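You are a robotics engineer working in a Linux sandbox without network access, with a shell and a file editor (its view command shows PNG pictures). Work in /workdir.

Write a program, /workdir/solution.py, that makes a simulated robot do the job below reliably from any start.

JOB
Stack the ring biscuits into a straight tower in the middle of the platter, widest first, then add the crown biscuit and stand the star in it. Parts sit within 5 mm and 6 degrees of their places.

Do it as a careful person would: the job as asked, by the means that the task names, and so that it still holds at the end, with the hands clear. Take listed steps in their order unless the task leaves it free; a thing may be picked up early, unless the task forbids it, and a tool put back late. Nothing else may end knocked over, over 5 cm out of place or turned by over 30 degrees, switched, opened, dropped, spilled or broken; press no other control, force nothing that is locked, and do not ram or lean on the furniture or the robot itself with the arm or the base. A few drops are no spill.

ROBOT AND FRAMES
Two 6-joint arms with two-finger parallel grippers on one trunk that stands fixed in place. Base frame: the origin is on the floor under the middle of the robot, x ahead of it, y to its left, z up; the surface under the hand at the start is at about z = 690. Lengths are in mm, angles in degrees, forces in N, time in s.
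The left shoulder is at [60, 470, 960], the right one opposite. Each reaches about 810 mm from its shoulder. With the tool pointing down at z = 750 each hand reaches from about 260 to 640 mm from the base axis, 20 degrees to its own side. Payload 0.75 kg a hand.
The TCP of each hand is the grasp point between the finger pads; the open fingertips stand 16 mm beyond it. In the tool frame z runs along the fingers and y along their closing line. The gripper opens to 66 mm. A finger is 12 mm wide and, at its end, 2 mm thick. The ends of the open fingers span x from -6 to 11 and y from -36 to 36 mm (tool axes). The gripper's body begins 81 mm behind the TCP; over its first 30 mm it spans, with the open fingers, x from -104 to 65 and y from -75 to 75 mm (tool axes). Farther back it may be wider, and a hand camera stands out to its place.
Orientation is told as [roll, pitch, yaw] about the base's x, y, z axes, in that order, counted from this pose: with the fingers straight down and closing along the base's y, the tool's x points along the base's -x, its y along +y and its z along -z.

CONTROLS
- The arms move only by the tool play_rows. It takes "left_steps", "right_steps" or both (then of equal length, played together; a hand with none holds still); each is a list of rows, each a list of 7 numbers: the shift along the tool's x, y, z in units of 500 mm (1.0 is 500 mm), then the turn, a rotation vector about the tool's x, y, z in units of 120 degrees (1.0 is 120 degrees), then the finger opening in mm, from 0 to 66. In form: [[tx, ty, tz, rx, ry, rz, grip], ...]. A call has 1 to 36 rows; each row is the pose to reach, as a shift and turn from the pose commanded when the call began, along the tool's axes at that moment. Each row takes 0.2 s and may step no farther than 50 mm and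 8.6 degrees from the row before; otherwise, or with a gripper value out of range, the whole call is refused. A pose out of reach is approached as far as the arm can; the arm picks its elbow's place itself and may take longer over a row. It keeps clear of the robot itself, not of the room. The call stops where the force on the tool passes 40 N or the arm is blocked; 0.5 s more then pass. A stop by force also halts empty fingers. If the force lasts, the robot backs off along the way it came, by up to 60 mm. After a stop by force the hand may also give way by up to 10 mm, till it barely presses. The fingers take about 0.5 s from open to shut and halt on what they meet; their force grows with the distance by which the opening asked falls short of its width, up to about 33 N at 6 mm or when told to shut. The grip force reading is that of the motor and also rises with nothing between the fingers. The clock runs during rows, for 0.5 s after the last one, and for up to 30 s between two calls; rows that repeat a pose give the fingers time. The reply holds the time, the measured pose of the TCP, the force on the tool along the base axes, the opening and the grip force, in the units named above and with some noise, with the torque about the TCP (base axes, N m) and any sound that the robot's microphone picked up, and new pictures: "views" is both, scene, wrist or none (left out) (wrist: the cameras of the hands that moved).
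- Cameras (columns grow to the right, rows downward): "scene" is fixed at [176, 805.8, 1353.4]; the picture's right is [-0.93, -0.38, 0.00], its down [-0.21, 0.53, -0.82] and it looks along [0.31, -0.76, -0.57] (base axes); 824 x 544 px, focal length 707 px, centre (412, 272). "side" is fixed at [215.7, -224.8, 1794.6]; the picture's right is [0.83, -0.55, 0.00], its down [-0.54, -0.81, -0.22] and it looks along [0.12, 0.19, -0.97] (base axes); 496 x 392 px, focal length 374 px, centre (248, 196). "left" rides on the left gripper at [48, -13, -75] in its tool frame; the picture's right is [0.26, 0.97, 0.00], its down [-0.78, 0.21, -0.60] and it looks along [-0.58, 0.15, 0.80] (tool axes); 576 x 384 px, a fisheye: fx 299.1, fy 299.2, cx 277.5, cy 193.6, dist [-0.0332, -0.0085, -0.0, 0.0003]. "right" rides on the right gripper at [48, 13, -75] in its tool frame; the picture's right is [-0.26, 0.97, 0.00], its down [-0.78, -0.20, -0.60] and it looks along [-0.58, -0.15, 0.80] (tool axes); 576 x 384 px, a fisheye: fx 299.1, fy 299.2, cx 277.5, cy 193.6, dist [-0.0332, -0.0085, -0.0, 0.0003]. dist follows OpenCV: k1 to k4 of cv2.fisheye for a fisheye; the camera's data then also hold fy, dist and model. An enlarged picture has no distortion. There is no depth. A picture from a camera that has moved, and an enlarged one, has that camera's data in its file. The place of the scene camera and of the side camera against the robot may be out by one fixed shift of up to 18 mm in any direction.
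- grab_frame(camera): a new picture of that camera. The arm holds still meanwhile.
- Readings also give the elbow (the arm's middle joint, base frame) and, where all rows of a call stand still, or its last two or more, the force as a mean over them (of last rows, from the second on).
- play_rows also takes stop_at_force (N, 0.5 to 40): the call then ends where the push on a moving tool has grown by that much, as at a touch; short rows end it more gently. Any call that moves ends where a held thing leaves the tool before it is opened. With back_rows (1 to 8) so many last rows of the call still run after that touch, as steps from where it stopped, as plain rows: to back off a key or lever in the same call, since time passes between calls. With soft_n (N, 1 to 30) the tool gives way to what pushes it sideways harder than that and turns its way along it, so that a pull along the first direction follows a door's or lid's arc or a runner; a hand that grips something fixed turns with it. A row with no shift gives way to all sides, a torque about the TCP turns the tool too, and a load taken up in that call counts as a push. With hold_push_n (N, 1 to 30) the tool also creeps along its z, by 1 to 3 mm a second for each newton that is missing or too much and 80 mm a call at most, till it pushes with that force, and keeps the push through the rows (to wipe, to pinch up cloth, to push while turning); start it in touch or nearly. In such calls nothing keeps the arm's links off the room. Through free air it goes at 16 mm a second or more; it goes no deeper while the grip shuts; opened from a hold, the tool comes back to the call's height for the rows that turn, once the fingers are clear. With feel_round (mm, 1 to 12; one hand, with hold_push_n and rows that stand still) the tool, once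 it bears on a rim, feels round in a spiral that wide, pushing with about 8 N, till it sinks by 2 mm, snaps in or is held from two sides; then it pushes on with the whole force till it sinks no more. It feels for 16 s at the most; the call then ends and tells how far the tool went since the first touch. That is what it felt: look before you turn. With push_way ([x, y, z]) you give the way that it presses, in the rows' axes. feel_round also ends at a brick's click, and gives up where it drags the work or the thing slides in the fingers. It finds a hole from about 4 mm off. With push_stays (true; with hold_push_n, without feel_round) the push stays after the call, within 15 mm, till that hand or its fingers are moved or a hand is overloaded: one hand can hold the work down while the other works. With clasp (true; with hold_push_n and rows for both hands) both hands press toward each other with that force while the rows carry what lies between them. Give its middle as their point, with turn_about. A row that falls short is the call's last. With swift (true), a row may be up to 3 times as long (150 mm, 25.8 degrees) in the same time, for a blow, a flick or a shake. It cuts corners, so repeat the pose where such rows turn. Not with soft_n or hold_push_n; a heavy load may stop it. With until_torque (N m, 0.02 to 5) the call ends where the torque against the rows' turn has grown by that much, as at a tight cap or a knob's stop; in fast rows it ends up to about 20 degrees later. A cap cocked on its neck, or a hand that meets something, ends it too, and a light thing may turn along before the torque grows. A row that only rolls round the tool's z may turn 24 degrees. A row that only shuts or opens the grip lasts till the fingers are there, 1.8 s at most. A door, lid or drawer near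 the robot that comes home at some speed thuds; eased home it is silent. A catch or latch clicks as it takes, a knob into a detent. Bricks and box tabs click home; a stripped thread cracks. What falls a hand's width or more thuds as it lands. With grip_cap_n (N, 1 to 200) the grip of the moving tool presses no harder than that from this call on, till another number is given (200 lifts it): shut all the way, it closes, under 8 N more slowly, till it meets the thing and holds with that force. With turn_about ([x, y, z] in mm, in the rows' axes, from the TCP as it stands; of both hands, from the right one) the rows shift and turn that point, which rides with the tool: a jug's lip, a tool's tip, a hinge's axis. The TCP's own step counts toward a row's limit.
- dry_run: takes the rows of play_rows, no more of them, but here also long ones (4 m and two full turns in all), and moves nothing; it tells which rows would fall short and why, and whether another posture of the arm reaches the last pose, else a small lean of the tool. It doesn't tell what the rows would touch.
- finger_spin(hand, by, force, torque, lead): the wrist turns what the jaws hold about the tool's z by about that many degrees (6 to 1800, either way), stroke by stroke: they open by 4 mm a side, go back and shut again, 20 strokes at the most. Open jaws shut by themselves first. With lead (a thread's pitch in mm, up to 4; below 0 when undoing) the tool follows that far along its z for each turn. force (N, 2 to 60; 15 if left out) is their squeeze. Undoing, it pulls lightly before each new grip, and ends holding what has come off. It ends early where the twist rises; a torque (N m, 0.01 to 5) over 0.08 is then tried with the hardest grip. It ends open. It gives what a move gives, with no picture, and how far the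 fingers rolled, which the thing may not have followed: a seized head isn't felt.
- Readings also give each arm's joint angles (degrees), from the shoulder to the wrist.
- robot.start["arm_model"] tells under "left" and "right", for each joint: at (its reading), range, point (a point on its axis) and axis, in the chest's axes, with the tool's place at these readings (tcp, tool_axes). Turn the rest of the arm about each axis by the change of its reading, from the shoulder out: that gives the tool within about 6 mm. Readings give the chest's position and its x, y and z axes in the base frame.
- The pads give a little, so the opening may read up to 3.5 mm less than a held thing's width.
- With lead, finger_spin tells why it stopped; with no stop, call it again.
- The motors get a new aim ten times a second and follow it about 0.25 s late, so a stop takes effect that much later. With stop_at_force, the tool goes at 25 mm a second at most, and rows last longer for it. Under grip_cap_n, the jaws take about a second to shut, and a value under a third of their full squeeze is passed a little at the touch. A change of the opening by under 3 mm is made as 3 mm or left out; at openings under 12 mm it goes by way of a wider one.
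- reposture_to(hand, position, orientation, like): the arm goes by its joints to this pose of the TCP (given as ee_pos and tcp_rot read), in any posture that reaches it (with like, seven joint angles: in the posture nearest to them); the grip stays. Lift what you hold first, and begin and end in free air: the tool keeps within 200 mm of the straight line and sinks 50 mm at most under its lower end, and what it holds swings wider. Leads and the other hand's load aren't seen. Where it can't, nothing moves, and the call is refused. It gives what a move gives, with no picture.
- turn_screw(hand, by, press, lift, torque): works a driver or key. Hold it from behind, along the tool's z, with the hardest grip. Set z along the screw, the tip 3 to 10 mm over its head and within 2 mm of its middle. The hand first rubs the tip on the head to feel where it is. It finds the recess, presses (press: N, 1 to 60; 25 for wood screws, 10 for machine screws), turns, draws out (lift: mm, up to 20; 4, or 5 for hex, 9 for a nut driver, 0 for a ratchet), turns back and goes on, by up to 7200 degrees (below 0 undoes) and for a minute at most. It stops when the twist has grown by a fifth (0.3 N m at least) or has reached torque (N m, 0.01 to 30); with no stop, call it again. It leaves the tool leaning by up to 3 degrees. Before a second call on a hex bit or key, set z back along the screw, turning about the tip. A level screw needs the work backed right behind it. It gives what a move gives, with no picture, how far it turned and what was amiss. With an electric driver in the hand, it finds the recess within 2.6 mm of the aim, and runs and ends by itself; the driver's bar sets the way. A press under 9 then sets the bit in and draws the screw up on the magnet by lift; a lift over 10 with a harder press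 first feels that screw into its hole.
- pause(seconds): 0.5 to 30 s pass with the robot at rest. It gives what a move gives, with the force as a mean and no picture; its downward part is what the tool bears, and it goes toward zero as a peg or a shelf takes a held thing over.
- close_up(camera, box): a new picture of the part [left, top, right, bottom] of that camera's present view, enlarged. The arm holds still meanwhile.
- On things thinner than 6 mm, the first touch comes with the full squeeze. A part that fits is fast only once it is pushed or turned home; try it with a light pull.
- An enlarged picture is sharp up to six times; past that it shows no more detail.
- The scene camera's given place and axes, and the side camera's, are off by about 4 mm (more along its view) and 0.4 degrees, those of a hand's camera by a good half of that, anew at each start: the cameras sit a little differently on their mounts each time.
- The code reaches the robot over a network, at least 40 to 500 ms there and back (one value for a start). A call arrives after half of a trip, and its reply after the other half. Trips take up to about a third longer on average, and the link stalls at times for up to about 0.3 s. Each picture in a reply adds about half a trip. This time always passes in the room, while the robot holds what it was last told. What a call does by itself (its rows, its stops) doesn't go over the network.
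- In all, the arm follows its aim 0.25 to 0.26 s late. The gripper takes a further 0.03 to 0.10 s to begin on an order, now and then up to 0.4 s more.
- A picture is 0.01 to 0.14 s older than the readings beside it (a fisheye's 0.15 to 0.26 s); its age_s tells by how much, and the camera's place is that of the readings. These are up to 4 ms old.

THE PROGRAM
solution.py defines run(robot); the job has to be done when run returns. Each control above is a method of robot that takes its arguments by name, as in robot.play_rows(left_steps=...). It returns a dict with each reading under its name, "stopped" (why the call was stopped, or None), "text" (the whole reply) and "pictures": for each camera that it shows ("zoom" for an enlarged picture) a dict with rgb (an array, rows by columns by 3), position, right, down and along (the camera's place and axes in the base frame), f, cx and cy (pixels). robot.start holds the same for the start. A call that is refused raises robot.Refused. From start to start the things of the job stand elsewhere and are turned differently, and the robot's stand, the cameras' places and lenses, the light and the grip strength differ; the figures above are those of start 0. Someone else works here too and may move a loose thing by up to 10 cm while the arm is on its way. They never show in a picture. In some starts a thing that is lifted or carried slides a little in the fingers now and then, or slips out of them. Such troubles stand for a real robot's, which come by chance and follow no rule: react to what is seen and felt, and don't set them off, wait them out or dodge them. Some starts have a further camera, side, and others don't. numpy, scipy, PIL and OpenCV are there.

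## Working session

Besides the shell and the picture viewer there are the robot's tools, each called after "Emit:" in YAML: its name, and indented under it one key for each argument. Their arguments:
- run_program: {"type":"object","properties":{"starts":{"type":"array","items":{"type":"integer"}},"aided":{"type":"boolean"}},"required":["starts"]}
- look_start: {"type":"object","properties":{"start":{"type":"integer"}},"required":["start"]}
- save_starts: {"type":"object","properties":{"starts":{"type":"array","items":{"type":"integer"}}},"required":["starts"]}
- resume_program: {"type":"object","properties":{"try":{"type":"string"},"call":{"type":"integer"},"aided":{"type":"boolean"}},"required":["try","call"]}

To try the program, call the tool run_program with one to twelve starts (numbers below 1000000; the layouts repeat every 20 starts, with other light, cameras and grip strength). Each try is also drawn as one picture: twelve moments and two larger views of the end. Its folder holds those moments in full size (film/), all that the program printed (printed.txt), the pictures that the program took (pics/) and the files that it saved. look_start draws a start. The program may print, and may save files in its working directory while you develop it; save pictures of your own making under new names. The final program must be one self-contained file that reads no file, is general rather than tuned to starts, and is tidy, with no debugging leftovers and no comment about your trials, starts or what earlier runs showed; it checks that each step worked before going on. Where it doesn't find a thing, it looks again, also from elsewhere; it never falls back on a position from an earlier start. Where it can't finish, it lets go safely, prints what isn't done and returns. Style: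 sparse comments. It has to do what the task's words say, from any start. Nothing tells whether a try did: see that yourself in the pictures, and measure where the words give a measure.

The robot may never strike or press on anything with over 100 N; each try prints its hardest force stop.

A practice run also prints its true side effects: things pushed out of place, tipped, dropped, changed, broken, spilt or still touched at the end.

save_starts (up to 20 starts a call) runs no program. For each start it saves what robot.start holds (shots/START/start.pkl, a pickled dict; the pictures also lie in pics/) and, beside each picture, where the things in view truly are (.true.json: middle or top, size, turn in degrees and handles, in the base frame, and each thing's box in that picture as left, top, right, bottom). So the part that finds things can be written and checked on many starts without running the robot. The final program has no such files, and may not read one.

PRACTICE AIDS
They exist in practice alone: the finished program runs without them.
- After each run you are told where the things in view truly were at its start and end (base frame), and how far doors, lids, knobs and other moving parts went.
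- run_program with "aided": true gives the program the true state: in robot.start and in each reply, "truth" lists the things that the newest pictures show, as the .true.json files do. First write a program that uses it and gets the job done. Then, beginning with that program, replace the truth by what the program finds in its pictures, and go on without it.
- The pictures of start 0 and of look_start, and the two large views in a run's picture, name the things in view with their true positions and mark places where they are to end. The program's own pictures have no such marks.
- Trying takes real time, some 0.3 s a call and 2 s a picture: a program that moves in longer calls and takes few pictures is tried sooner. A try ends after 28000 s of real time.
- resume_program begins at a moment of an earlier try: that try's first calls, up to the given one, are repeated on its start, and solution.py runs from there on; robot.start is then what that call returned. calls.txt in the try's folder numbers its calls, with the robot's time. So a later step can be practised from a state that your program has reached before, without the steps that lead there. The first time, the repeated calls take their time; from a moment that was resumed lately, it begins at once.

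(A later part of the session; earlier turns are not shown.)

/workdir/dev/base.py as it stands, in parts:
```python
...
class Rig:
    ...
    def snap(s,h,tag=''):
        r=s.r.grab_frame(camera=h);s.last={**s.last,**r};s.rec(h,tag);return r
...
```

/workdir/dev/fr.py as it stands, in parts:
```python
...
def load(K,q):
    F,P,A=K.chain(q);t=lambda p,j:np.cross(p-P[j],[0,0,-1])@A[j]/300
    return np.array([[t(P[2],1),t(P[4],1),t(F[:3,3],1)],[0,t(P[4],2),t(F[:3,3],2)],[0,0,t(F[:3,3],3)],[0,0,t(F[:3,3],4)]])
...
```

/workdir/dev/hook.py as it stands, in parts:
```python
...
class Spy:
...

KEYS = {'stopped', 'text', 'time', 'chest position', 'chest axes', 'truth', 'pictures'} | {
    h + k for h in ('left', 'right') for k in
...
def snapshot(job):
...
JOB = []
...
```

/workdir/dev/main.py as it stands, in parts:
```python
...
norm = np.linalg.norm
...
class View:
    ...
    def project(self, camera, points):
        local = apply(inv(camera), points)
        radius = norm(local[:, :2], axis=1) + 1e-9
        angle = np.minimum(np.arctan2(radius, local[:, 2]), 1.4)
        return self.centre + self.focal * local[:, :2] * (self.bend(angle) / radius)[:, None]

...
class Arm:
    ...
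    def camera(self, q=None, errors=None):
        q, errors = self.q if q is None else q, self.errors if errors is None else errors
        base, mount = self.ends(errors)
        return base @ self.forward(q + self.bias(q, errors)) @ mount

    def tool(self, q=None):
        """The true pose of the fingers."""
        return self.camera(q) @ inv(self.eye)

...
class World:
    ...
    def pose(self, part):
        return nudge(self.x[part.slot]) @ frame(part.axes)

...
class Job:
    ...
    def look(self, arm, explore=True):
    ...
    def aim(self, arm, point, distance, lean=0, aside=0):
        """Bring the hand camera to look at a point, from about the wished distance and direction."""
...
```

View /workdir/runs/006_start0/film.png

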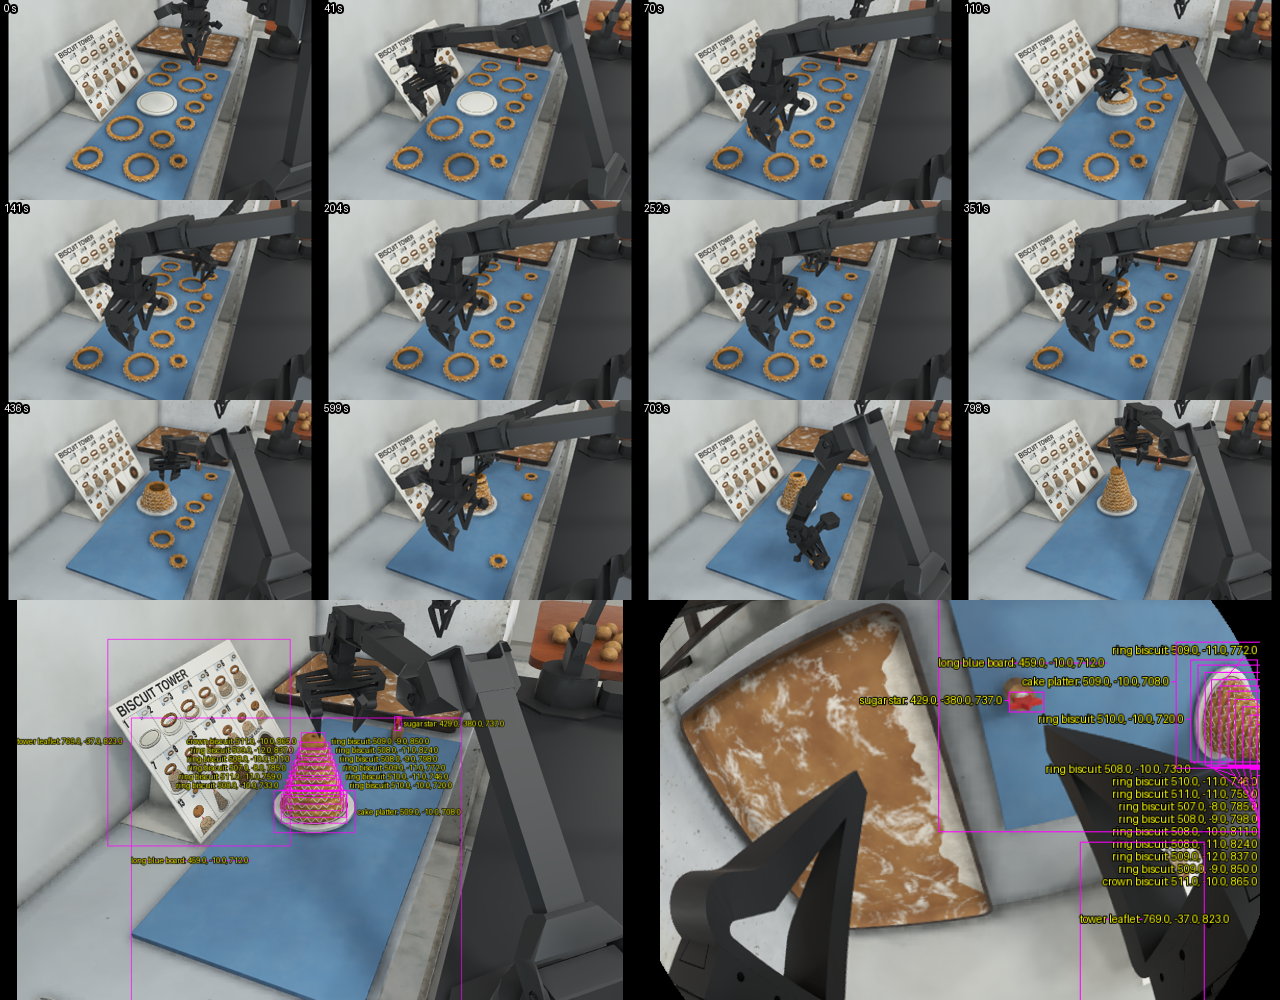

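```bash
cd /workdir; grep -v "  reply" runs/006_start0/printed.txt | cut -c1-170 | sed -n '131,330p' | grep -v travel
```

```text
[127   261s]   look left cam [-0.1 -0.6 -0.4  0.1  0.1  0.1] + [] - [] [] 0.0s
[128   264s]   glide left [ 0.1  0.7 -0.  -0.   0.   0.4] [-4.2  2.9  1.6]
[129   264s]   look left cam [ 0.2 -0.3  0.1 -0.3  0.2 -0.1] + [] - [] [] 0.0s
[130   267s]   glide left [ 0.6 -0.8  0.2 -0.2 -0.1  0.1] [-1.6  1.5  1.8]
[136   276s]   settle left [ 0.  -0.   0.2  0.   0.  -0.1] [ 1.6 -1.4 -2.3]
[137   278s]   glide left [ 0.4  0.2  0.2  0.  -0.2 -0.3] [-2.8  1.4  2.4]
[137   278s]   settle left [ 0.4  0.2  0.2  0.  -0.2 -0.3] [-2.8  1.4  2.4]
[138   281s]   grip left 0 13.7 10.0
[139   284s]   glide left [ 1.7 -1.9  0.8 -0.3 -0.3 -0.6] [ 4.5 -2.8 -3.9]
[140   284s]   look left cam [-0.5  0.1  0.1  0.3 -0.1  0.1] + [] - [] [('ring 4', array([ 3.4, -0.5, -0.1]))] 0.0s
[140   284s] PICKED ring 4
[140   284s]     ring 4 known [421.3 313.  743.9] tilt 1.8 ('true', [430.0, 322.0, 744.0], 1, [737.0, 751.0])
[142   292s]   look left cam [-0.2 -0.8  0.2 -0.2  0.2 -0.2] + [] - [] [('ring 4', array([-0.5, -1.5, -0.1]))] 0.1s
[143   295s]   glide left [ 0.6 -0.7  0.8  0.1 -0.3  0. ] [ 1.3 -1.4  1.4]
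[144   295s]   look left cam [-0.1 -0.   0.   0.1  0.1 -0.1] + [] - [] [] 0.1s
[145   298s]   glide left [-1.   0.5 -2.5  0.1  0.  -0.2] [ 1.2 -2.6  0.1]
[150   305s]   settle left [ 0.3  0.  -0.3 -0.  -0.2 -0.2] [-7.5  7.3  1.5]
[151   307s]   glide left [ 1.5 -1.5  0.9 -0.3 -0.3 -0.3] [-7.1  8.8  1.4]
[152   309s]   grip left 24 24.5 0.1
[153   312s]   glide left [ 1.1 -1.6  3.  -0.4 -0.1 -0.1] [ 4.2 -4.5 -2.5]
[153   312s] PLACED ring 4
[153   312s]     ring 4 known [501.7 -21.2 759.5] tilt 0.0 ('true', [510.0, -11.0, 759.0], 0, [753.0, 766.0])
[155   316s]   look left cam [ 0.3  0.5 -0.1  0.  -0.   0.2] + [] - [] [('ring 4', array([-1. ,  0.8, -0.1]))] 0.0s
[155   316s] PLAN ring 5 0.6 right lean 20 aside -43 open 30 spin 10 to 20
[158   326s]   look right cam [ 0.3  0.2  0.  -0.1  0.1  0. ] + [] - [] [] 0.0s
[159   330s]   glide right [-0.6 -0.4 -0.1 -0.1 -0.   0.2] [-4.2 -0.2  3. ]
[160   330s]   look right cam [-0.  -0.   0.1  0.  -0.1 -0. ] + [] - [] [] 0.0s
[161   332s]   glide right [ 0.5  0.2  0.2 -0.2  0.  -0. ] [-6.6 -0.5  1.6]
[161   332s]   settle right [ 0.5  0.2  0.2 -0.2  0.  -0. ] [-6.6 -0.5  1.6]
[162   335s]   glide right [-0.8  0.3 -0.7 -0.2  0.1  0.2] [-4.9  0.3  1.9]
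[165   340s]   settle right [ 0.1  0.3  0.5  0.  -0.  -0. ] [-5.2 -1.5  2.1]
[166   342s]   grip right 0 14.9 9.7
[167   345s]   glide right [ 0.8  1.3 -0.6  0.2  0.  -0. ] [ 6.2  0.5 -4.5]
[168   345s]   look right cam [-0.3 -0.2  0.  -0.   0.1 -0. ] + [] - [] [('ring 5', array([ 1. ,  0.9, -0.5]))] 0.0s
[168   345s] PICKED ring 5
[168   345s]     ring 5 known [ 561.1 -352.5  742.3] tilt 0.0 ('true', [571.0, -343.0, 743.0], 0, [736.0, 750.0])
[170   352s]   look right cam [ 0.   0.2  0.   0.1 -0.   0.1] + [] - [] [] 0.1s
[171   355s]   glide right [ 0.6  0.1  0.7  0.1 -0.  -0.1] [0.3 0.8 1.7]
[172   355s]   look right cam [-0.2 -0.2 -0.4 -0.1  0.1 -0. ] + [] - [] [] 0.1s
[173   357s]   glide right [ 0.5 -0.4  0.8  0.1 -0.1 -0.1] [-7.6 -7.3  0.6]
[178   364s]   settle right [-0.   0.2  0.2  0.1  0.   0.1] [1.8 2.5 0.6]
[179   366s]   glide right [-0.1 -1.  -1.3 -0.2  0.  -0.2] [-3.6 -4.   1.5]
[180   368s]   grip right 26 25.9 0.0
[181   372s]   glide right [-0.1  1.8  0.4  0.  -0.3  0.3] [-0.1 -0.3 -3.8]
[181   372s] PLACED ring 5
[181   372s]     ring 5 known [500.2 -20.3 772.5] tilt 0.0 ('true', [509.0, -11.0, 772.0], 0, [766.0, 779.0])
[183   374s]   look right cam [ 0.1  0.  -0.1  0.2 -0.1 -0. ] + [] - [] [] 0.0s
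[183   374s] PLAN ring 6 0.8 left lean 25 aside -39 open 30 spin -10 to -60
[186   385s]   look left cam [-0.  -0.3  0.   0.   0.  -0.1] + [] - [] [] 0.0s
[187   388s]   glide left [ 2.4 -0.  -0.1  0.1 -0.2  0.4] [-2.4  1.6  1.2]
[188   388s]   look left cam [-0.  -0.1 -0.2 -0.1  0.1 -0. ] + [] - [] [('ring 6', array([ 0. ,  1.1, -0. ]))] 0.0s
[189   391s]   glide left [ 0.3 -0.6  0.   0.1 -0.2 -0.4] [ 1.9 -1.   1.8]
[195   399s]   settle left [-0.5 -0.1 -0.4  0.   0.2 -0.1] [-6.   1.2  3.3]
[196   402s]   glide left [-0.4  0.1 -0.6 -0.4  0.2  0.1] [-4.7  2.9  2.2]
[200   408s]   settle left [ 0.4  0.1 -0.4  0.1  0.1 -0. ] [-5.6  1.5  2.1]
[201   410s]   grip left 0 15.4 10.1
[202   414s]   glide left [-0.4  0.2 -2.  -0.3 -0.1 -0.1] [ 3.9 -2.2 -4. ]
[203   414s]   look left cam [-0.8 -0.2  0.2  0.  -0.   0.1] + [] - [] [('ring 6', array([ 3.2,  0.7, -0.4]))] 0.0s
[203   414s] PICKED ring 6
[203   414s]     ring 6 known [593.6 349.6 740.8] tilt 0.9 ('true', [603.0, 359.0, 742.0], 0, [735.0, 748.0])
[205   420s]   look left cam [ 0.3 -0.3  0.6 -0.1 -0.1 -0.1] + [] - [] [('ring 6', array([ 1.5, -1. ,  0.6]))] 0.1s
[206   424s]   glide left [ 0.4  0.4  1.6  0.1 -0.1  0.2] [ 1.  -0.6  1.8]
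[207   424s]   look left cam [-0.   0.3 -0.2  0.   0.1  0. ] + [] - [] [('ring 6', array([ 1.4, -0.6, -0.1]))] 0.1s
[208   427s]   glide left [ 0.4 -0.2  0.8  0.3 -0.3 -0.4] [ 6.7 -8.5 -3.5]
[209   428s]   settle left [ 0.1 -0.3  0.4 -0.1 -0.1  0.2] [ 7.  -8.5 -2.9]
[210   430s]   glide left [ 0.3  1.   0.2 -0.2  0.2  0.4] [-2.   1.5  4.5]
[211   432s]   grip left 26 26.2 0.1
[212   436s]   glide left [-0.3  0.2 -0.8 -0.   0.  -0.2] [-0.6 -0.8 -3. ]
[212   436s] PLACED ring 6
[212   436s]     ring 6 known [500.4 -18.1 785.5] tilt 0.0 ('true', [507.0, -8.0, 785.0], 0, [779.0, 792.0])
[214   438s]   look left cam [ 0.4  0.   0.1 -0.  -0.1  0.1] + [] - [] [('ring 6', array([-2.9,  1.2, -0.1]))] 0.0s
[214   438s] PLAN ring 7 1.4 left lean 20 aside 35 open 30 spin -60 to -30
[216   443s]   look left cam [-0.7 -0.2 -0.1  0.   0.1 -0.1] + [] - [] [] 0.0s
[217   446s]   glide left [ 1.2  1.  -1.1  0.1 -0.3  0.1] [-4.2  2.3  3.1]
[218   446s]   look left cam [ 0.1  0.1  0.1 -0.1 -0.   0.1] + [] - [] [] 0.1s
[219   449s]   glide left [ 0.5 -0.4  0.5 -0.2  0.   0.1] [-2.3  0.6  3.2]
[222   453s]   settle left [-0.3  0.2  0.3  0.3 -0.  -0. ] [-0.3  0.1 -3.1]
[223   456s]   glide left [-0.6  0.7 -0.1 -0.   0.3 -0.1] [-3.1  1.2  1.4]
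[226   460s]   settle left [ 0.3 -0.1 -0.1  0.2 -0.2 -0.3] [ 3.3 -1.8 -4.7]
[227   463s]   grip left 0 14.4 9.9
[228   466s]   glide left [ 0.1  1.3 -0.5  0.2  0.1 -0.2] [ 4.1 -2.6 -4.7]
[229   466s]   look left cam [-0.1  0.   0.  -0.   0.1 -0. ] + [] - [] [] 0.1s
[229   466s] PICKED ring 7
[229   466s]     ring 7 known [400.4 179.1 742.3] tilt 0.4 ('true', [409.0, 187.0, 743.0], 0, [737.0, 750.0])
[231   472s]   look left cam [ 0.3  0.4 -0.1  0.2 -0.1  0. ] + [] - [] [('ring 7', array([ 0.5,  0.6, -0.6]))] 0.1s
[232   475s]   glide left [ 0.2  0.3  0.   0.1  0.3 -0.2] [ 0.3 -1.6  1.2]
[233   475s]   look left cam [-0.1 -0.   0.1 -0.1  0.  -0. ] + [] - [] [('ring 7', array([ 0.9, -1.4,  0.2]))] 0.1s
[234   478s]   glide left [ 0.3  1.  -1.4  0.2  0.1  0.2] [ 5.9 -7.5 -3.4]
[240   486s]   settle left [-0.3 -1.4  1.3 -0.3 -0.  -0.2] [ 1.4 -1.2 -3.2]
[241   489s]   glide left [ 0.3 -0.8  1.6 -0.2 -0.3 -0.2] [ 1.2 -1.2  0.6]
[242   491s]   grip left 25 25.4 0.1
[243   494s]   glide left [ 0.8 -0.2  1.4 -0.5  0.1  0.4] [ 1.1 -2.  -2.2]
[243   494s] PLACED ring 7
[243   494s]     ring 7 known [500.5 -20.1 798.5] tilt 0.0 ('true', [508.0, -9.0, 798.0], 0, [792.0, 805.0])
[245   497s]   look left cam [ 0.1  0.  -0.4  0.1  0.1 -0. ] + [] - [] [('ring 7', array([-2.2,  2.1, -0.1]))] 0.1s
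[245   497s] PLAN ring 8 0.8 left lean 25 aside 31 open 30 spin -60 to -40
[247   501s]   look left cam [-0.2 -0.9  0.3 -0.2 -0.1  0. ] + [] - [] [] 0.1s
[248   504s]   glide left [ 0.3  1.1 -0.1  0.2 -0.1 -0.2] [-2.8  6.4  3.1]
[249   504s]   look left cam [ 0.2 -0.1  0.3 -0.1  0.   0. ] + [] - [] [] 0.1s
[250   507s]   glide left [ 0.3 -0.9  0.7 -0.  -0.1  0. ] [-1.   1.6  0.6]
[256   516s]   settle left [ 1.1 -0.7  0.4 -0.3 -0.   0.1] [ 1.3 -0.8  1.8]
[257   518s]   glide left [-0.9  1.  -0.1  0.2  0.1 -0.1] [-2.8  5.3  2.9]
[263   527s]   settle left [-0.2  0.3 -0.5 -0.   0.3  0.4] [-3.1  5.2  2.1]
[264   530s]   grip left 0 13.4 9.3
[265   533s]   glide left [-0.8  0.  -1.2  0.3  0.1  0. ] [ 3.7 -5.1 -3.6]
[266   533s]   look left cam [-0.5  0.1 -0.3  0.1 -0.  -0.1] + [] - [] [] 0.1s
[266   533s] PICKED ring 8
[266   533s]     ring 8 known [344.6 -53.5 741.3] tilt 0.5 ('true', [353.0, -45.0, 742.0], 0, [735.0, 749.0])
[268   538s]   look left cam [-0.1  0.5  0.4  0.1  0.  -0. ] + [] - [] [] 0.1s
[269   541s]   glide left [-0.9  0.7 -3.   0.3  0.1  0.3] [ 1.4 -1.7  2.1]
[270   541s]   look left cam [ 0.1  0.  -0.  -0.   0.   0. ] + [] - [] [] 0.2s
[271   544s]   glide left [0.6 0.3 0.6 0.  0.2 0.2] [ 8.  -8.7 -2.3]
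[272   545s]   settle left [-0.3 -0.2  0.3 -0.2  0.1 -0. ] [ 5.1 -5.4 -3.4]
[273   547s]   glide left [-1.3 -0.6  0.2 -0.1 -0.1 -0.2] [ 0.1 -0.3  2.3]
[274   549s]   grip left 24 24.5 0.1
[275   552s]   glide left [-1.  -1.7  1.  -0.  -0.1 -0.1] [-0.2 -0.7 -3.6]
[275   552s] PLACED ring 8
[275   552s]     ring 8 known [498.8 -19.9 811.5] tilt 0.0 ('true', [507.0, -10.0, 811.0], 0, [805.0, 818.0])
[277   555s]   look left cam [ 0.3  0.1 -0.6  0.1 -0.  -0. ] + [] - [] [('ring 8', array([-1.3,  1.2, -0.1]))] 0.1s
[277   555s] PLAN ring 9 0.9 right lean 25 aside -27 open 28 spin 60 to 30
[280   567s]   look right cam [-0.1  0.3  0.1 -0.1 -0.1  0. ] + [] - [] [] 0.0s
[281   571s]   glide right [-0.6 -0.8 -0.7 -0.3 -0.1  0.3] [-3.5 -5.1  2.1]
[282   571s]   look right cam [ 0.1  0.3  0.1 -0.  -0.1  0. ] + [] - [] [] 0.0s
[283   574s]   glide right [-0.1 -0.2 -0.4  0.  -0.1  0.1] [-0.6 -1.1  1.2]
[283   574s]   settle right [-0.1 -0.2 -0.4  0.  -0.1  0.1] [-0.6 -1.1  1.2]
[284   576s]   glide right [-0.3 -1.  -0.7 -0.2  0.4 -0.2] [-4.9 -6.   3.3]
[290   585s]   settle right [ 0.   0.5  0.8  0.1 -0.1 -0. ] [ 3.9  4.  -4.3]
[291   588s]   grip right 0 15.1 9.5
[292   591s]   glide right [ 0.7  0.9  0.9  0.  -0.1 -0.2] [ 5.3  7.4 -4.2]
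[293   591s]   look right cam [-0.2 -0.1  0.1  0.1  0.1 -0.1] + [] - [] [('ring 9', array([-0.7,  0.6,  0.5]))] 0.0s
[293   591s] PICKED ring 9
[293   591s]     ring 9 known [349.8  62.2 744.4] tilt 0.8 ('true', [358.0, 72.0, 745.0], 0, [738.0, 751.0])
[295   596s]   look right cam [ 0.1 -0.   0.4  0.  -0.1  0. ] + [] - [] [] 0.1s
[296   599s]   glide right [-0.3 -0.1  0.3 -0.   0.2  0. ] [0.5 1.2 1.2]
[297   599s]   look right cam [-0.   0.1 -0.2  0.   0.   0. ] + [] - [] [] 0.1s
[298   602s]   glide right [-1.2 -0.  -1.4 -0.   0.3 -0. ] [ 9.3  7.7 -1.6]
[304   610s]   settle right [-0.5 -0.1 -0.9 -0.4  0.   0.2] [ 8.1  6.3 -2.7]
[305   612s]   glide right [-0.1 -0.4 -1.   0.2  0.1 -0.2] [2.3 1.7 3.6]
[306   614s]   grip right 26 25.9 0.0
[307   618s]   glide right [ 0.4 -1.3 -0.1  0.1 -0.  -0.3] [-0.3 -0.2 -3.8]
[307   618s] PLACED ring 9
[307   618s]     ring 9 known [500.1 -19.6 824.5] tilt 0.0 ('true', [509.0, -11.0, 824.0], 0, [818.0, 831.0])
[309   620s]   look right cam [ 0.2 -0.2 -0.3 -0.  -0.  -0.1] + [] - [] [('ring 9', array([-1.6, -0.8, -0.1]))] 0.0s
[309   620s] PLAN ring 10 3.0 right lean 25 aside 22 open 26 spin -60 to 50
[311   627s]   look right cam [-0.1 -0.3  0.1 -0.   0.   0. ] + [] - [] [('ring 10', array([ 0.6,  2.1, -0. ]))] 0.0s
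[312   630s]   glide right [ 0.6  1.7  0.2  0.4 -0.1  0. ] [-2.3 -2.7  2.8]
[313   630s]   look right cam [ 0.   0.1  0.   0.  -0.   0. ] + [] - [] [] 0.0s
[314   633s]   glide right [ 0.6  0.6  0.6  0.2 -0.2 -0.2] [-1.8 -2.1  1.8]
[320   642s]   settle right [-0.4 -1.1 -0.6 -0.1  0.  -0.1] [1.6 0.3 1.4]
[321   644s]   glide right [-0.  -0.1  0.3 -0.3  0.1  0.1] [-3.  -3.2  3.5]
[321   644s]   settle right [-0.  -0.1  0.3 -0.3  0.1  0.1] [-3.  -3.2  3.5]
[322   646s]   grip right 0 14.6 9.7
[323   650s]   glide right [ 0.1 -0.2 -0.1 -0.3  0.3  0.4] [ 1.9  3.3 -3.5]
[324   650s]   look right cam [-0.2 -0.3  0.1 -0.   0.  -0. ] + [] - [] [('ring 10', array([ 0.4,  0.9, -0.5]))] 0.0s
[324   650s] PICKED ring 10
[324   650s]     ring 10 known [ 340.9 -325.   743.1] tilt 1.5 ('true', [349.0, -318.0, 744.0], 1, [737.0, 751.0])
[326   658s]   look right cam [-0.2 -0.1  0.2  0.   0.  -0. ] + [] - [] [] 0.1s
[327   662s]   glide right [ 0.9 -0.7 -1.4 -0.3 -0.3  0.2] [2.2 2.4 1. ]
[328   662s]   look right cam [-0.   0.3 -0.2  0.  -0.   0. ] + [] - [] [] 0.1s
[329   664s]   glide right [ 0.2 -0.1 -0.9 -0.2 -0.2  0.1] [ 9.3  9.2 -0.7]
[329   664s]   settle right [ 0.2 -0.1 -0.4 -0.2 -0.2  0.1] [ 9.3  9.2 -0.7]
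[330   666s]   glide right [-0.  -0.4  1.  -0.3 -0.2  0.2] [-1.  -1.   0.2]
[331   668s]   grip right 26 25.7 0.0
[332   671s]   glide right [ 0.5 -1.4 -1.3 -0.1 -0.2  0. ] [ 0.4  0.3 -3. ]
[332   671s] PLACED ring 10
[332   671s]     ring 10 known [500.3 -19.7 837.5] tilt 0.0 ('true', [509.0, -12.0, 837.0], 0, [831.0, 844.0])
[334   674s]   look right cam [ 0.2 -0.2 -0.1 -0.  -0.  -0. ] + [] - [] [('ring 10', array([-1.2, -1.8, -0.1]))] 0.1s
[334   674s] PLAN ring 11 3.4 left lean 25 aside 0 open 66 spin -130 to -50
[337   686s]   look left cam [-0.4  0.4  0.1  0.   0.  -0. ] + [] - [] [('ring 11', array([ 0.8,  1. , -0. ]))] 0.0s
[338   690s]   glide left [ 0.9  0.5 -0.4  0.3 -0.1 -0.1] [-3.3  1.4  2. ]
[339   690s]   look left cam [ 0.   0.  -0.2  0.  -0.   0. ] + [] - [] [] 0.0s
[340   692s]   glide left [-0.8  0.3  0.3  0.1 -0.2 -0.2] [-0.1 -0.1  2.8]
[346   700s]   settle left [ 1.2 -0.6  1.  -0.  -0.2  0.2] [ 2.2 -0.9 -3.8]
```

```bash
cd /workdir; ls runs/006_start0/o*.jpg | tr '\n' ' ' | sed 's/runs.006_start0.//g'; cat > dev/mont.py <<'EOF'
import sys,cv2,numpy as np,glob
run=glob.glob(f'/workdir/runs/{sys.argv[1]}*')[0]
fs=[]
for a in sys.argv[2:]:
    if a[0]=='p': fs+=glob.glob(f'{run}/pics/{int(a[1:]):03d}_*.png')
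    elif a[0]=='f': fs+=sorted(glob.glob(f'{run}/film/*.png'))[int(a[1:]):int(a[1:])+1]
    else: fs+=[f'{run}/o{int(a):03d}.jpg']
W=760 if len(fs)<=4 else 520;n=2 if len(fs)<=4 else 3
if len(fs)==1:W,n=1100,1
ims=[]
for f in fs:
    im=cv2.imread(f);H=int(W*2/3);k=min(W/im.shape[1],H/im.shape[0]) if len(fs)>1 else min(W/im.shape[1],900/im.shape[0])
    im=cv2.resize(im,None,fx=k,fy=k,interpolation=cv2.INTER_AREA)
    c=np.zeros((H,W,3),np.uint8) if len(fs)>1 else im.copy();c[:im.shape[0],:im.shape[1]]=im[:c.shape[0],:W];cv2.putText(c,f.split('/')[-1],(4,16),0,.5,(0,255,255),1);ims.append(c)
while len(ims)%n:ims.append(ims[0]*0)
cv2.imwrite('/workdir/dev/m.png',np.vstack([np.hstack(ims[i:i+n]) for i in range(0,len(ims),n)]))
EOF
```

```text
o006.jpg o008.jpg o010.jpg o012.jpg o018.jpg o020.jpg o023.jpg o025.jpg o027.jpg o029.jpg o035.jpg o037.jpg o040.jpg o042.jpg o049.jpg o051.jpg o053.jpg o062.jpg o065.jpg o067.jpg o075.jpg o077.jpg o079.jpg o087.jpg o089.jpg o091.jpg o108.jpg o110.jpg o112.jpg o124.jpg o127.jpg o129.jpg o140.jpg o142.jpg o144.jpg o155.jpg o158.jpg o160.jpg o168.jpg o170.jpg o172.jpg o183.jpg o186.jpg o188.jpg o203.jpg o205.jpg o207.jpg o214.jpg o216.jpg o218.jpg o229.jpg o231.jpg o233.jpg o245.jpg o247.jpg o249.jpg o266.jpg o268.jpg o270.jpg o277.jpg o280.jpg o282.jpg o293.jpg o295.jpg o297.jpg o309.jpg o311.jpg o313.jpg o324.jpg o326.jpg o328.jpg o334.jpg o337.jpg o339.jpg o356.jpg o358.jpg o360.jpg o372.jpg o374.jpg o376.jpg o383.jpg o385.jpg o387.jpg o396.jpg 
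```

```bash
cd /workdir; python dev/mont.py 006 207 233 376 387
```

```text
(no output)
```

View /workdir/dev/m.png

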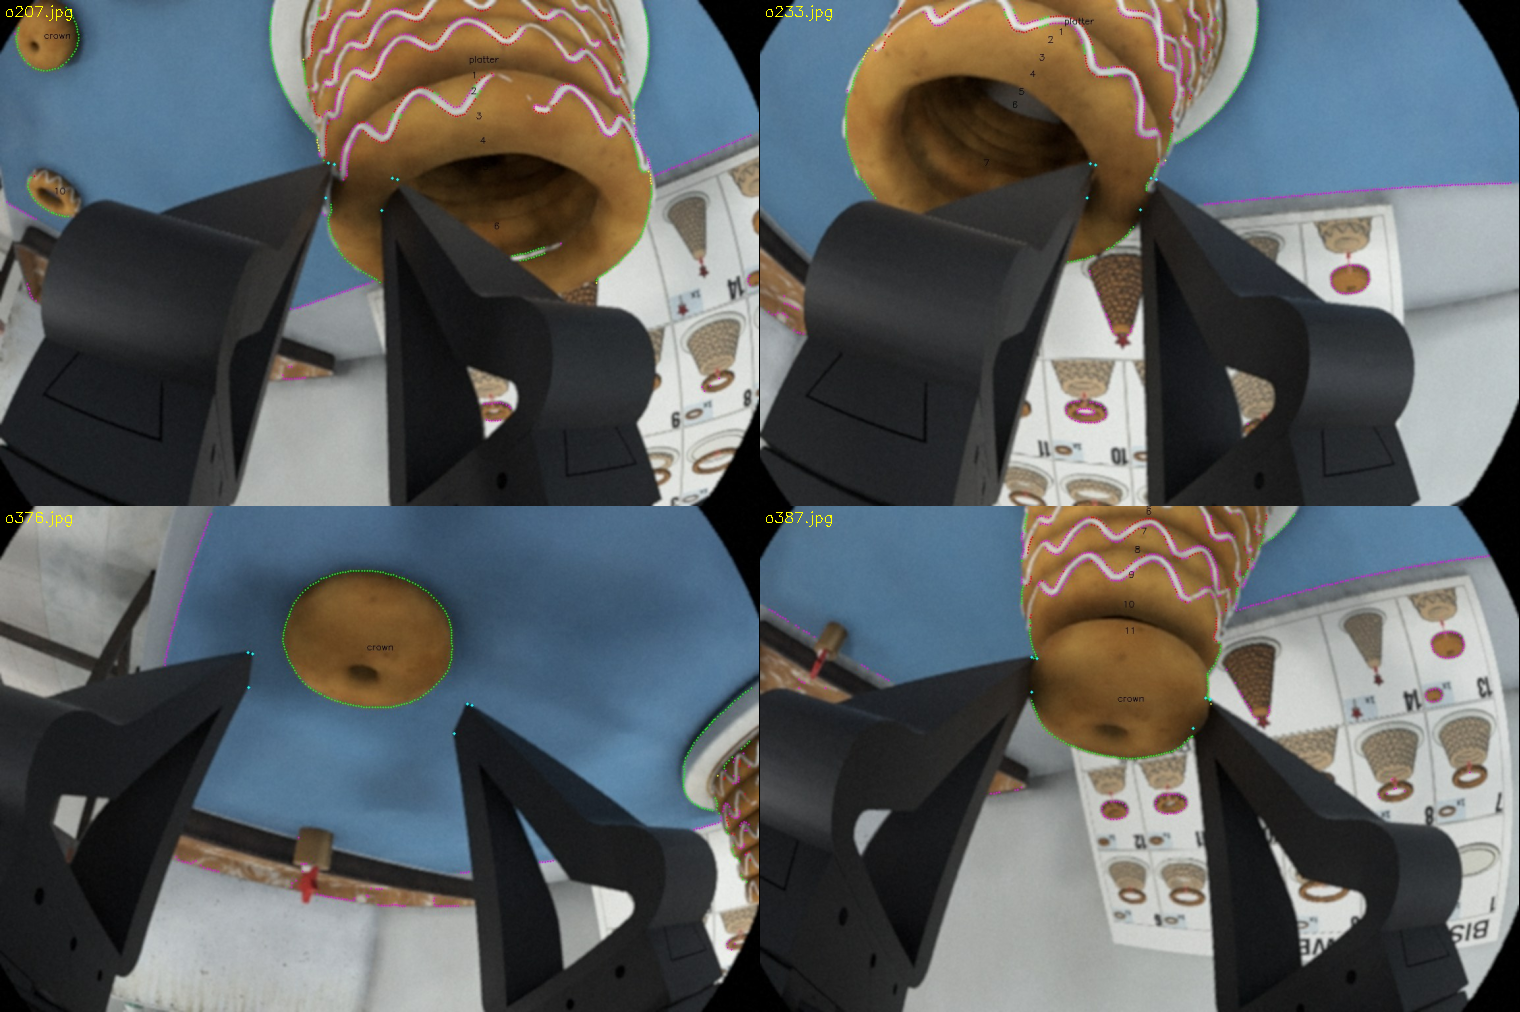

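```bash
cd /workdir/dev; cat >> hook.py <<'EOF'


def restore(job, path, n):
    name, s, _ = pickle.load(open(path, 'rb'))['snaps'][n]
    job.__dict__.update(s['job'])
    job.world.x[:], job.world.cover = s['x'], s['cover']
    arms, parts = {a.name: a for a in job.arms}, {p.name: p for p in job.world.parts}
    for a, d in zip(job.arms, s['arms']):
        a.__dict__.update({k: v for k, v in d.items() if k not in ('robot', 'errors', 'load')})
        a.load = parts.get(d['load'])
    for p, d in zip(job.world.parts, s['parts']):
        p.__dict__.update({k: v for k, v in d.items() if k in ('axes', 'known', 'stacked', 'grip', 'tries')})
        p.hand = arms.get(d['hand'])
EOF
python - <<'EOF'
import pickle
L=pickle.load(open('../runs/006_start0/log.pkl','rb'))
s=L['snaps'][396][1];print(s['job']['star_place'])
pickle.dump(dict(snaps={396:L['snaps'][396]},start={k:v for k,v in L['start'].items()}),open('/workdir/dev/snap.pkl','wb'))
EOF
cat > exp.py <<'EOF'


def run(robot):
    spy = Spy(robot)
    spy.start = pickle.load(open('/workdir/dev/snap.pkl', 'rb'))['start']
    job = Job(spy); JOB.append(job)
    restore(job, '/workdir/dev/snap.pkl', 396)
    L, R = job.arms
    out = []
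    def zoom(arm, point, size, tag):
        v = job.look(arm)
        c = arm.camera()
        s = v.project(c, np.array([point], float))[0]
        h = max(48, size / 2 / norm(point - c[:3, 3]) * 299)
        s = np.clip(s, h, np.array([576, 384]) - h)
        p = spy.close_up(camera=arm.name, box=[int(s[0] - h), int(s[1] - h), int(s[0] + h), int(s[1] + h)])['pictures']['zoom']
        out.append(dict(tag=tag, pic=p, cam=c, tool=arm.tool(), reading=arm.reading, mount=arm.mount, arm=arm.name, opening=arm.opening))
    try:
        crown = job.world.pose(job.biscuits[-1])[:3, 3]
        for lean, aside in ((0, 0), (30, 30)):
            job.aim(L, crown, 150, lean, aside); zoom(L, crown, 70, 'crown')
        star = np.array([419.5, -389, 745])
        job.star_place = star[:2]
        for lean, aside in ((0, 0), (40, -10), (20, 80), (-20, 0), (-10, 50)):
            job.aim(R, star, 150, lean, aside); zoom(R, star, 80, 'star')
    except Exception:
        print(traceback.format_exc())
    pickle.dump(dict(out=out, snaps={0: (0, snapshot(job), 0)}, start=spy.start), open('exp.pkl', 'wb'))
EOF
cd ..; cat dev/main.py dev/hook.py dev/exp.py > solution.py
sed -i "s/^KEYS = {'stopped',/KEYS = {'taken', 'left_mean force', 'right_mean force', \"left joints allow a turn about the tool's z of\", \"right joints allow a turn about the tool's z of\", 'stopped',/" dev/hook.py; cat dev/main.py dev/hook.py dev/exp.py > solution.py
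```

```text
[ 418. -386.]
```

Emit:
resume_program:
  try: "006_start0"
  call: 396

```text
start 0: the program ran to its end; ended at 803 s after 2 calls; force stops 0; side effects: none; picture: runs/007_start0/film.png
truly, at the start (base frame, mm): ring biscuit middle [559.0, 180.0, 708.0], turned -90.0 degrees; ring biscuit middle [414.0, -210.0, 708.0], turned -50.0 degrees; ring biscuit middle [574.0, -200.0, 708.0], turned -10.0 degrees; ring biscuit middle [424.0, 325.0, 708.0], turned 30.0 degrees; ring biscuit middle [569.0, -345.0, 708.0], turned 70.0 degrees; ring biscuit middle [599.0, 357.0, 708.0], turned 105.0 degrees; ring biscuit middle [409.0, 185.0, 708.0], turned 150.0 degrees; ring biscuit middle [354.0, -45.0, 708.0], turned -170.0 degrees; ring biscuit middle [359.0, 70.0, 708.0], turned -130.0 degrees; ring biscuit middle [349.0, -320.0, 708.0], turned -90.0 degrees; ring biscuit middle [324.0, 260.0, 708.0], turned -50.0 degrees; crown biscuit middle [324.0, -135.0, 711.0], turned -90.0 degrees; sugar star middle [429.0, -380.0, 737.0], turned -90.0 degrees; long blue board middle [459.0, -10.0, 712.0], turned -90.0 degrees; cake platter middle [509.0, -10.0, 708.0], turned -90.0 degrees; tower leaflet middle [769.0, -37.0, 823.0], turned -90.0 degrees
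truly, at the end (base frame, mm): ring biscuit middle [510.0, -10.0, 720.0], turned -75.0 degrees; ring biscuit middle [508.0, -10.0, 733.0], turned -15.0 degrees; ring biscuit middle [510.0, -11.0, 746.0], turned -5.0 degrees; ring biscuit middle [511.0, -11.0, 759.0], turned -65.0 degrees; ring biscuit middle [509.0, -11.0, 772.0], turned 79.0 degrees; ring biscuit middle [507.0, -8.0, 785.0], turned 53.0 degrees; ring biscuit middle [508.0, -9.0, 798.0], turned 179.0 degrees; ring biscuit middle [508.0, -10.0, 811.0], turned -149.0 degrees; ring biscuit middle [508.0, -11.0, 824.0], turned -156.0 degrees; ring biscuit middle [509.0, -12.0, 837.0], turned 17.0 degrees; ring biscuit middle [509.0, -9.0, 850.0], turned 29.0 degrees; crown biscuit middle [511.0, -10.0, 865.0], turned -70.0 degrees; sugar star middle [429.0, -380.0, 737.0], turned -90.0 degrees; cake platter middle [509.0, -10.0, 708.0], turned -90.0 degrees; long blue board middle [459.0, -10.0, 712.0], turned -90.0 degrees; tower leaflet middle [769.0, -37.0, 823.0], turned -90.0 degrees
[  1   800s]   travel right [ 350. -450.  980.] [-1.4 -1.8 -0.5 -0.   0.1 -0.5]
[  2   802s]   travel left [474.4  -2.9 921.2] [-0.8  0.9  1.   0.   0.1  0.1]
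Traceback (most recent call last):
  File "solution.py", line 1087, in run
    job.aim(L, crown, 150, lean, aside); zoom(L, crown, 70, 'crown')
                                         ~~~~^^^^^^^^^^^^^^^^^^^^^^^
  File "solution.py", line 1077, in zoom
    v = job.look(arm)
  File "solution.py", line 701, in look
    reply = self.robot.grab_frame(camera=arm.name)
            ^^^^^^^^^^^^^^^^^^^^^
AttributeError: 'NoneType' object has no attribute 'grab_frame'
```

```bash
cd /workdir; sed -i "s/    job.__dict__.update(s\['job'\])/    job.__dict__.update({k: v for k, v in s['job'].items() if k != 'robot'})/" dev/hook.py; cat dev/main.py dev/hook.py dev/exp.py > solution.py
```

```text
(no output)
```

Emit:
resume_program:
  try: "006_start0"
  call: 396

```text
start 0: the program ran to its end; ended at 842 s after 23 calls; force stops 0; side effects: none; picture: runs/008_start0/film.png
truly, at the start (base frame, mm): ring biscuit middle [559.0, 180.0, 708.0], turned -90.0 degrees; ring biscuit middle [414.0, -210.0, 708.0], turned -50.0 degrees; ring biscuit middle [574.0, -200.0, 708.0], turned -10.0 degrees; ring biscuit middle [424.0, 325.0, 708.0], turned 30.0 degrees; ring biscuit middle [569.0, -345.0, 708.0], turned 70.0 degrees; ring biscuit middle [599.0, 357.0, 708.0], turned 105.0 degrees; ring biscuit middle [409.0, 185.0, 708.0], turned 150.0 degrees; ring biscuit middle [354.0, -45.0, 708.0], turned -170.0 degrees; ring biscuit middle [359.0, 70.0, 708.0], turned -130.0 degrees; ring biscuit middle [349.0, -320.0, 708.0], turned -90.0 degrees; ring biscuit middle [324.0, 260.0, 708.0], turned -50.0 degrees; crown biscuit middle [324.0, -135.0, 711.0], turned -90.0 degrees; sugar star middle [429.0, -380.0, 737.0], turned -90.0 degrees; long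 blue board middle [459.0, -10.0, 712.0], turned -90.0 degrees; cake platter middle [509.0, -10.0, 708.0], turned -90.0 degrees; tower leaflet middle [769.0, -37.0, 823.0], turned -90.0 degrees
truly, at the end (base frame, mm): ring biscuit middle [510.0, -10.0, 720.0], turned -75.0 degrees; ring biscuit middle [508.0, -10.0, 733.0], turned -15.0 degrees; ring biscuit middle [510.0, -11.0, 746.0], turned -5.0 degrees; ring biscuit middle [511.0, -11.0, 759.0], turned -65.0 degrees; ring biscuit middle [509.0, -11.0, 772.0], turned 79.0 degrees; ring biscuit middle [507.0, -8.0, 785.0], turned 53.0 degrees; ring biscuit middle [508.0, -9.0, 798.0], turned 179.0 degrees; ring biscuit middle [508.0, -10.0, 811.0], turned -149.0 degrees; ring biscuit middle [508.0, -11.0, 824.0], turned -156.0 degrees; ring biscuit middle [509.0, -12.0, 837.0], turned 17.0 degrees; ring biscuit middle [509.0, -9.0, 850.0], turned 29.0 degrees; crown biscuit middle [511.0, -10.0, 865.0], turned -70.0 degrees; sugar star middle [429.0, -380.0, 737.0], turned -90.0 degrees; floured tray middle [566.0, -675.0, 707.0], turned -90.0 degrees; long blue board middle [459.0, -10.0, 712.0], turned -90.0 degrees; cake platter middle [509.0, -10.0, 708.0], turned -90.0 degrees
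[  1   800s]   travel right [ 350. -450.  980.] [-1.4 -1.7 -0.5 -0.   0.1 -0.5]
[  2   802s]   travel left [474.4  -2.9 921.2] [-0.7  0.9  1.   0.   0.1  0.1]
[  3   802s]   look left cam [ 0.1  0.  -0.7  0.1 -0.   0. ] + [] - [] [] 0.1s
[  4   802s]   reply close_up None {'3.68 times; it has an f, cx and cy of its own': ''}
[  5   807s]   travel left [461.6 -15.5 915.3] [-0.1 -1.4  1.9 -0.2  0.1 -0.2]
[  6   807s]   look left cam [ 0.2  0.3  0.6 -0.1 -0.   0. ] + [] - [] [] 0.1s
[  7   807s]   reply close_up None {'3.64 times; it has an f, cx and cy of its own': ''}
[  8   814s]   travel left [350. 450. 980.] [ 0.7  0.1  1.8 -0.1 -0.3 -0. ]
[  9   818s]   travel right [ 413.2 -383.4  807.4] [ 1.2  0.4  1.9  0.2 -0.3 -0.2]
[ 10   818s]   look right cam [-0.2 -0.1 -0.2 -0.1  0.1  0. ] + [] - [] [] 0.0s
[ 11   818s]   reply close_up None {'3.14 times; it has an f, cx and cy of its own': ''}
[ 12   822s]   travel right [ 393.8 -381.1  802. ] [-0.1  0.2 -0.6  0.1 -0.  -0.2]
[ 13   822s]   look right cam [-0.2  0.1 -0.   0.   0.   0.1] + [] - [] [] 0.0s
[ 14   822s]   reply close_up None {'3.12 times; it has an f, cx and cy of its own': ''}
[ 15   829s]   travel right [ 412.  -404.4  805.6] [-0.6 -0.4 -0.5 -0.1  0.1 -0.1]
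[ 16   829s]   look right cam [-0.3 -0.2  0.  -0.   0.  -0. ] + [] - [] [] 0.0s
[ 17   829s]   reply close_up None {'3.14 times; it has an f, cx and cy of its own': ''}
[ 18   835s]   travel right [ 434.3 -378.6  805.3] [-0.3 -0.4  0.8  0.2  0.   0.1]
[ 19   835s]   look right cam [ 0.2 -0.  -0.  -0.  -0.  -0. ] + [] - [] [] 0.0s
[ 20   835s]   reply close_up None {'3.14 times; it has an f, cx and cy of its own': ''}
[ 21   840s]   travel right [ 416.9 -380.3  807.3] [ 0.1  0.6  0.9 -0.  -0.  -0.1]
[ 22   840s]   look right cam [-0.1 -0.2 -0.1 -0.1  0.   0. ] + [] - [] [] 0.0s
[ 23   840s]   reply close_up None {'3.12 times; it has an f, cx and cy of its own': ''}
```

```bash
cd /workdir; python - <<'EOF'
import pickle,cv2,numpy as np
E=pickle.load(open('runs/008_start0/exp.pkl','rb'))['out']
ims=[cv2.resize(e['pic']['rgb'][...,::-1],(480,480),interpolation=cv2.INTER_AREA) for e in E]
ims=ims[:2]+ims[2:6]
cv2.imwrite('dev/m.png',np.vstack([np.hstack(ims[:3]),np.hstack(ims[3:])]))
EOF
```

```text
(no output)
```

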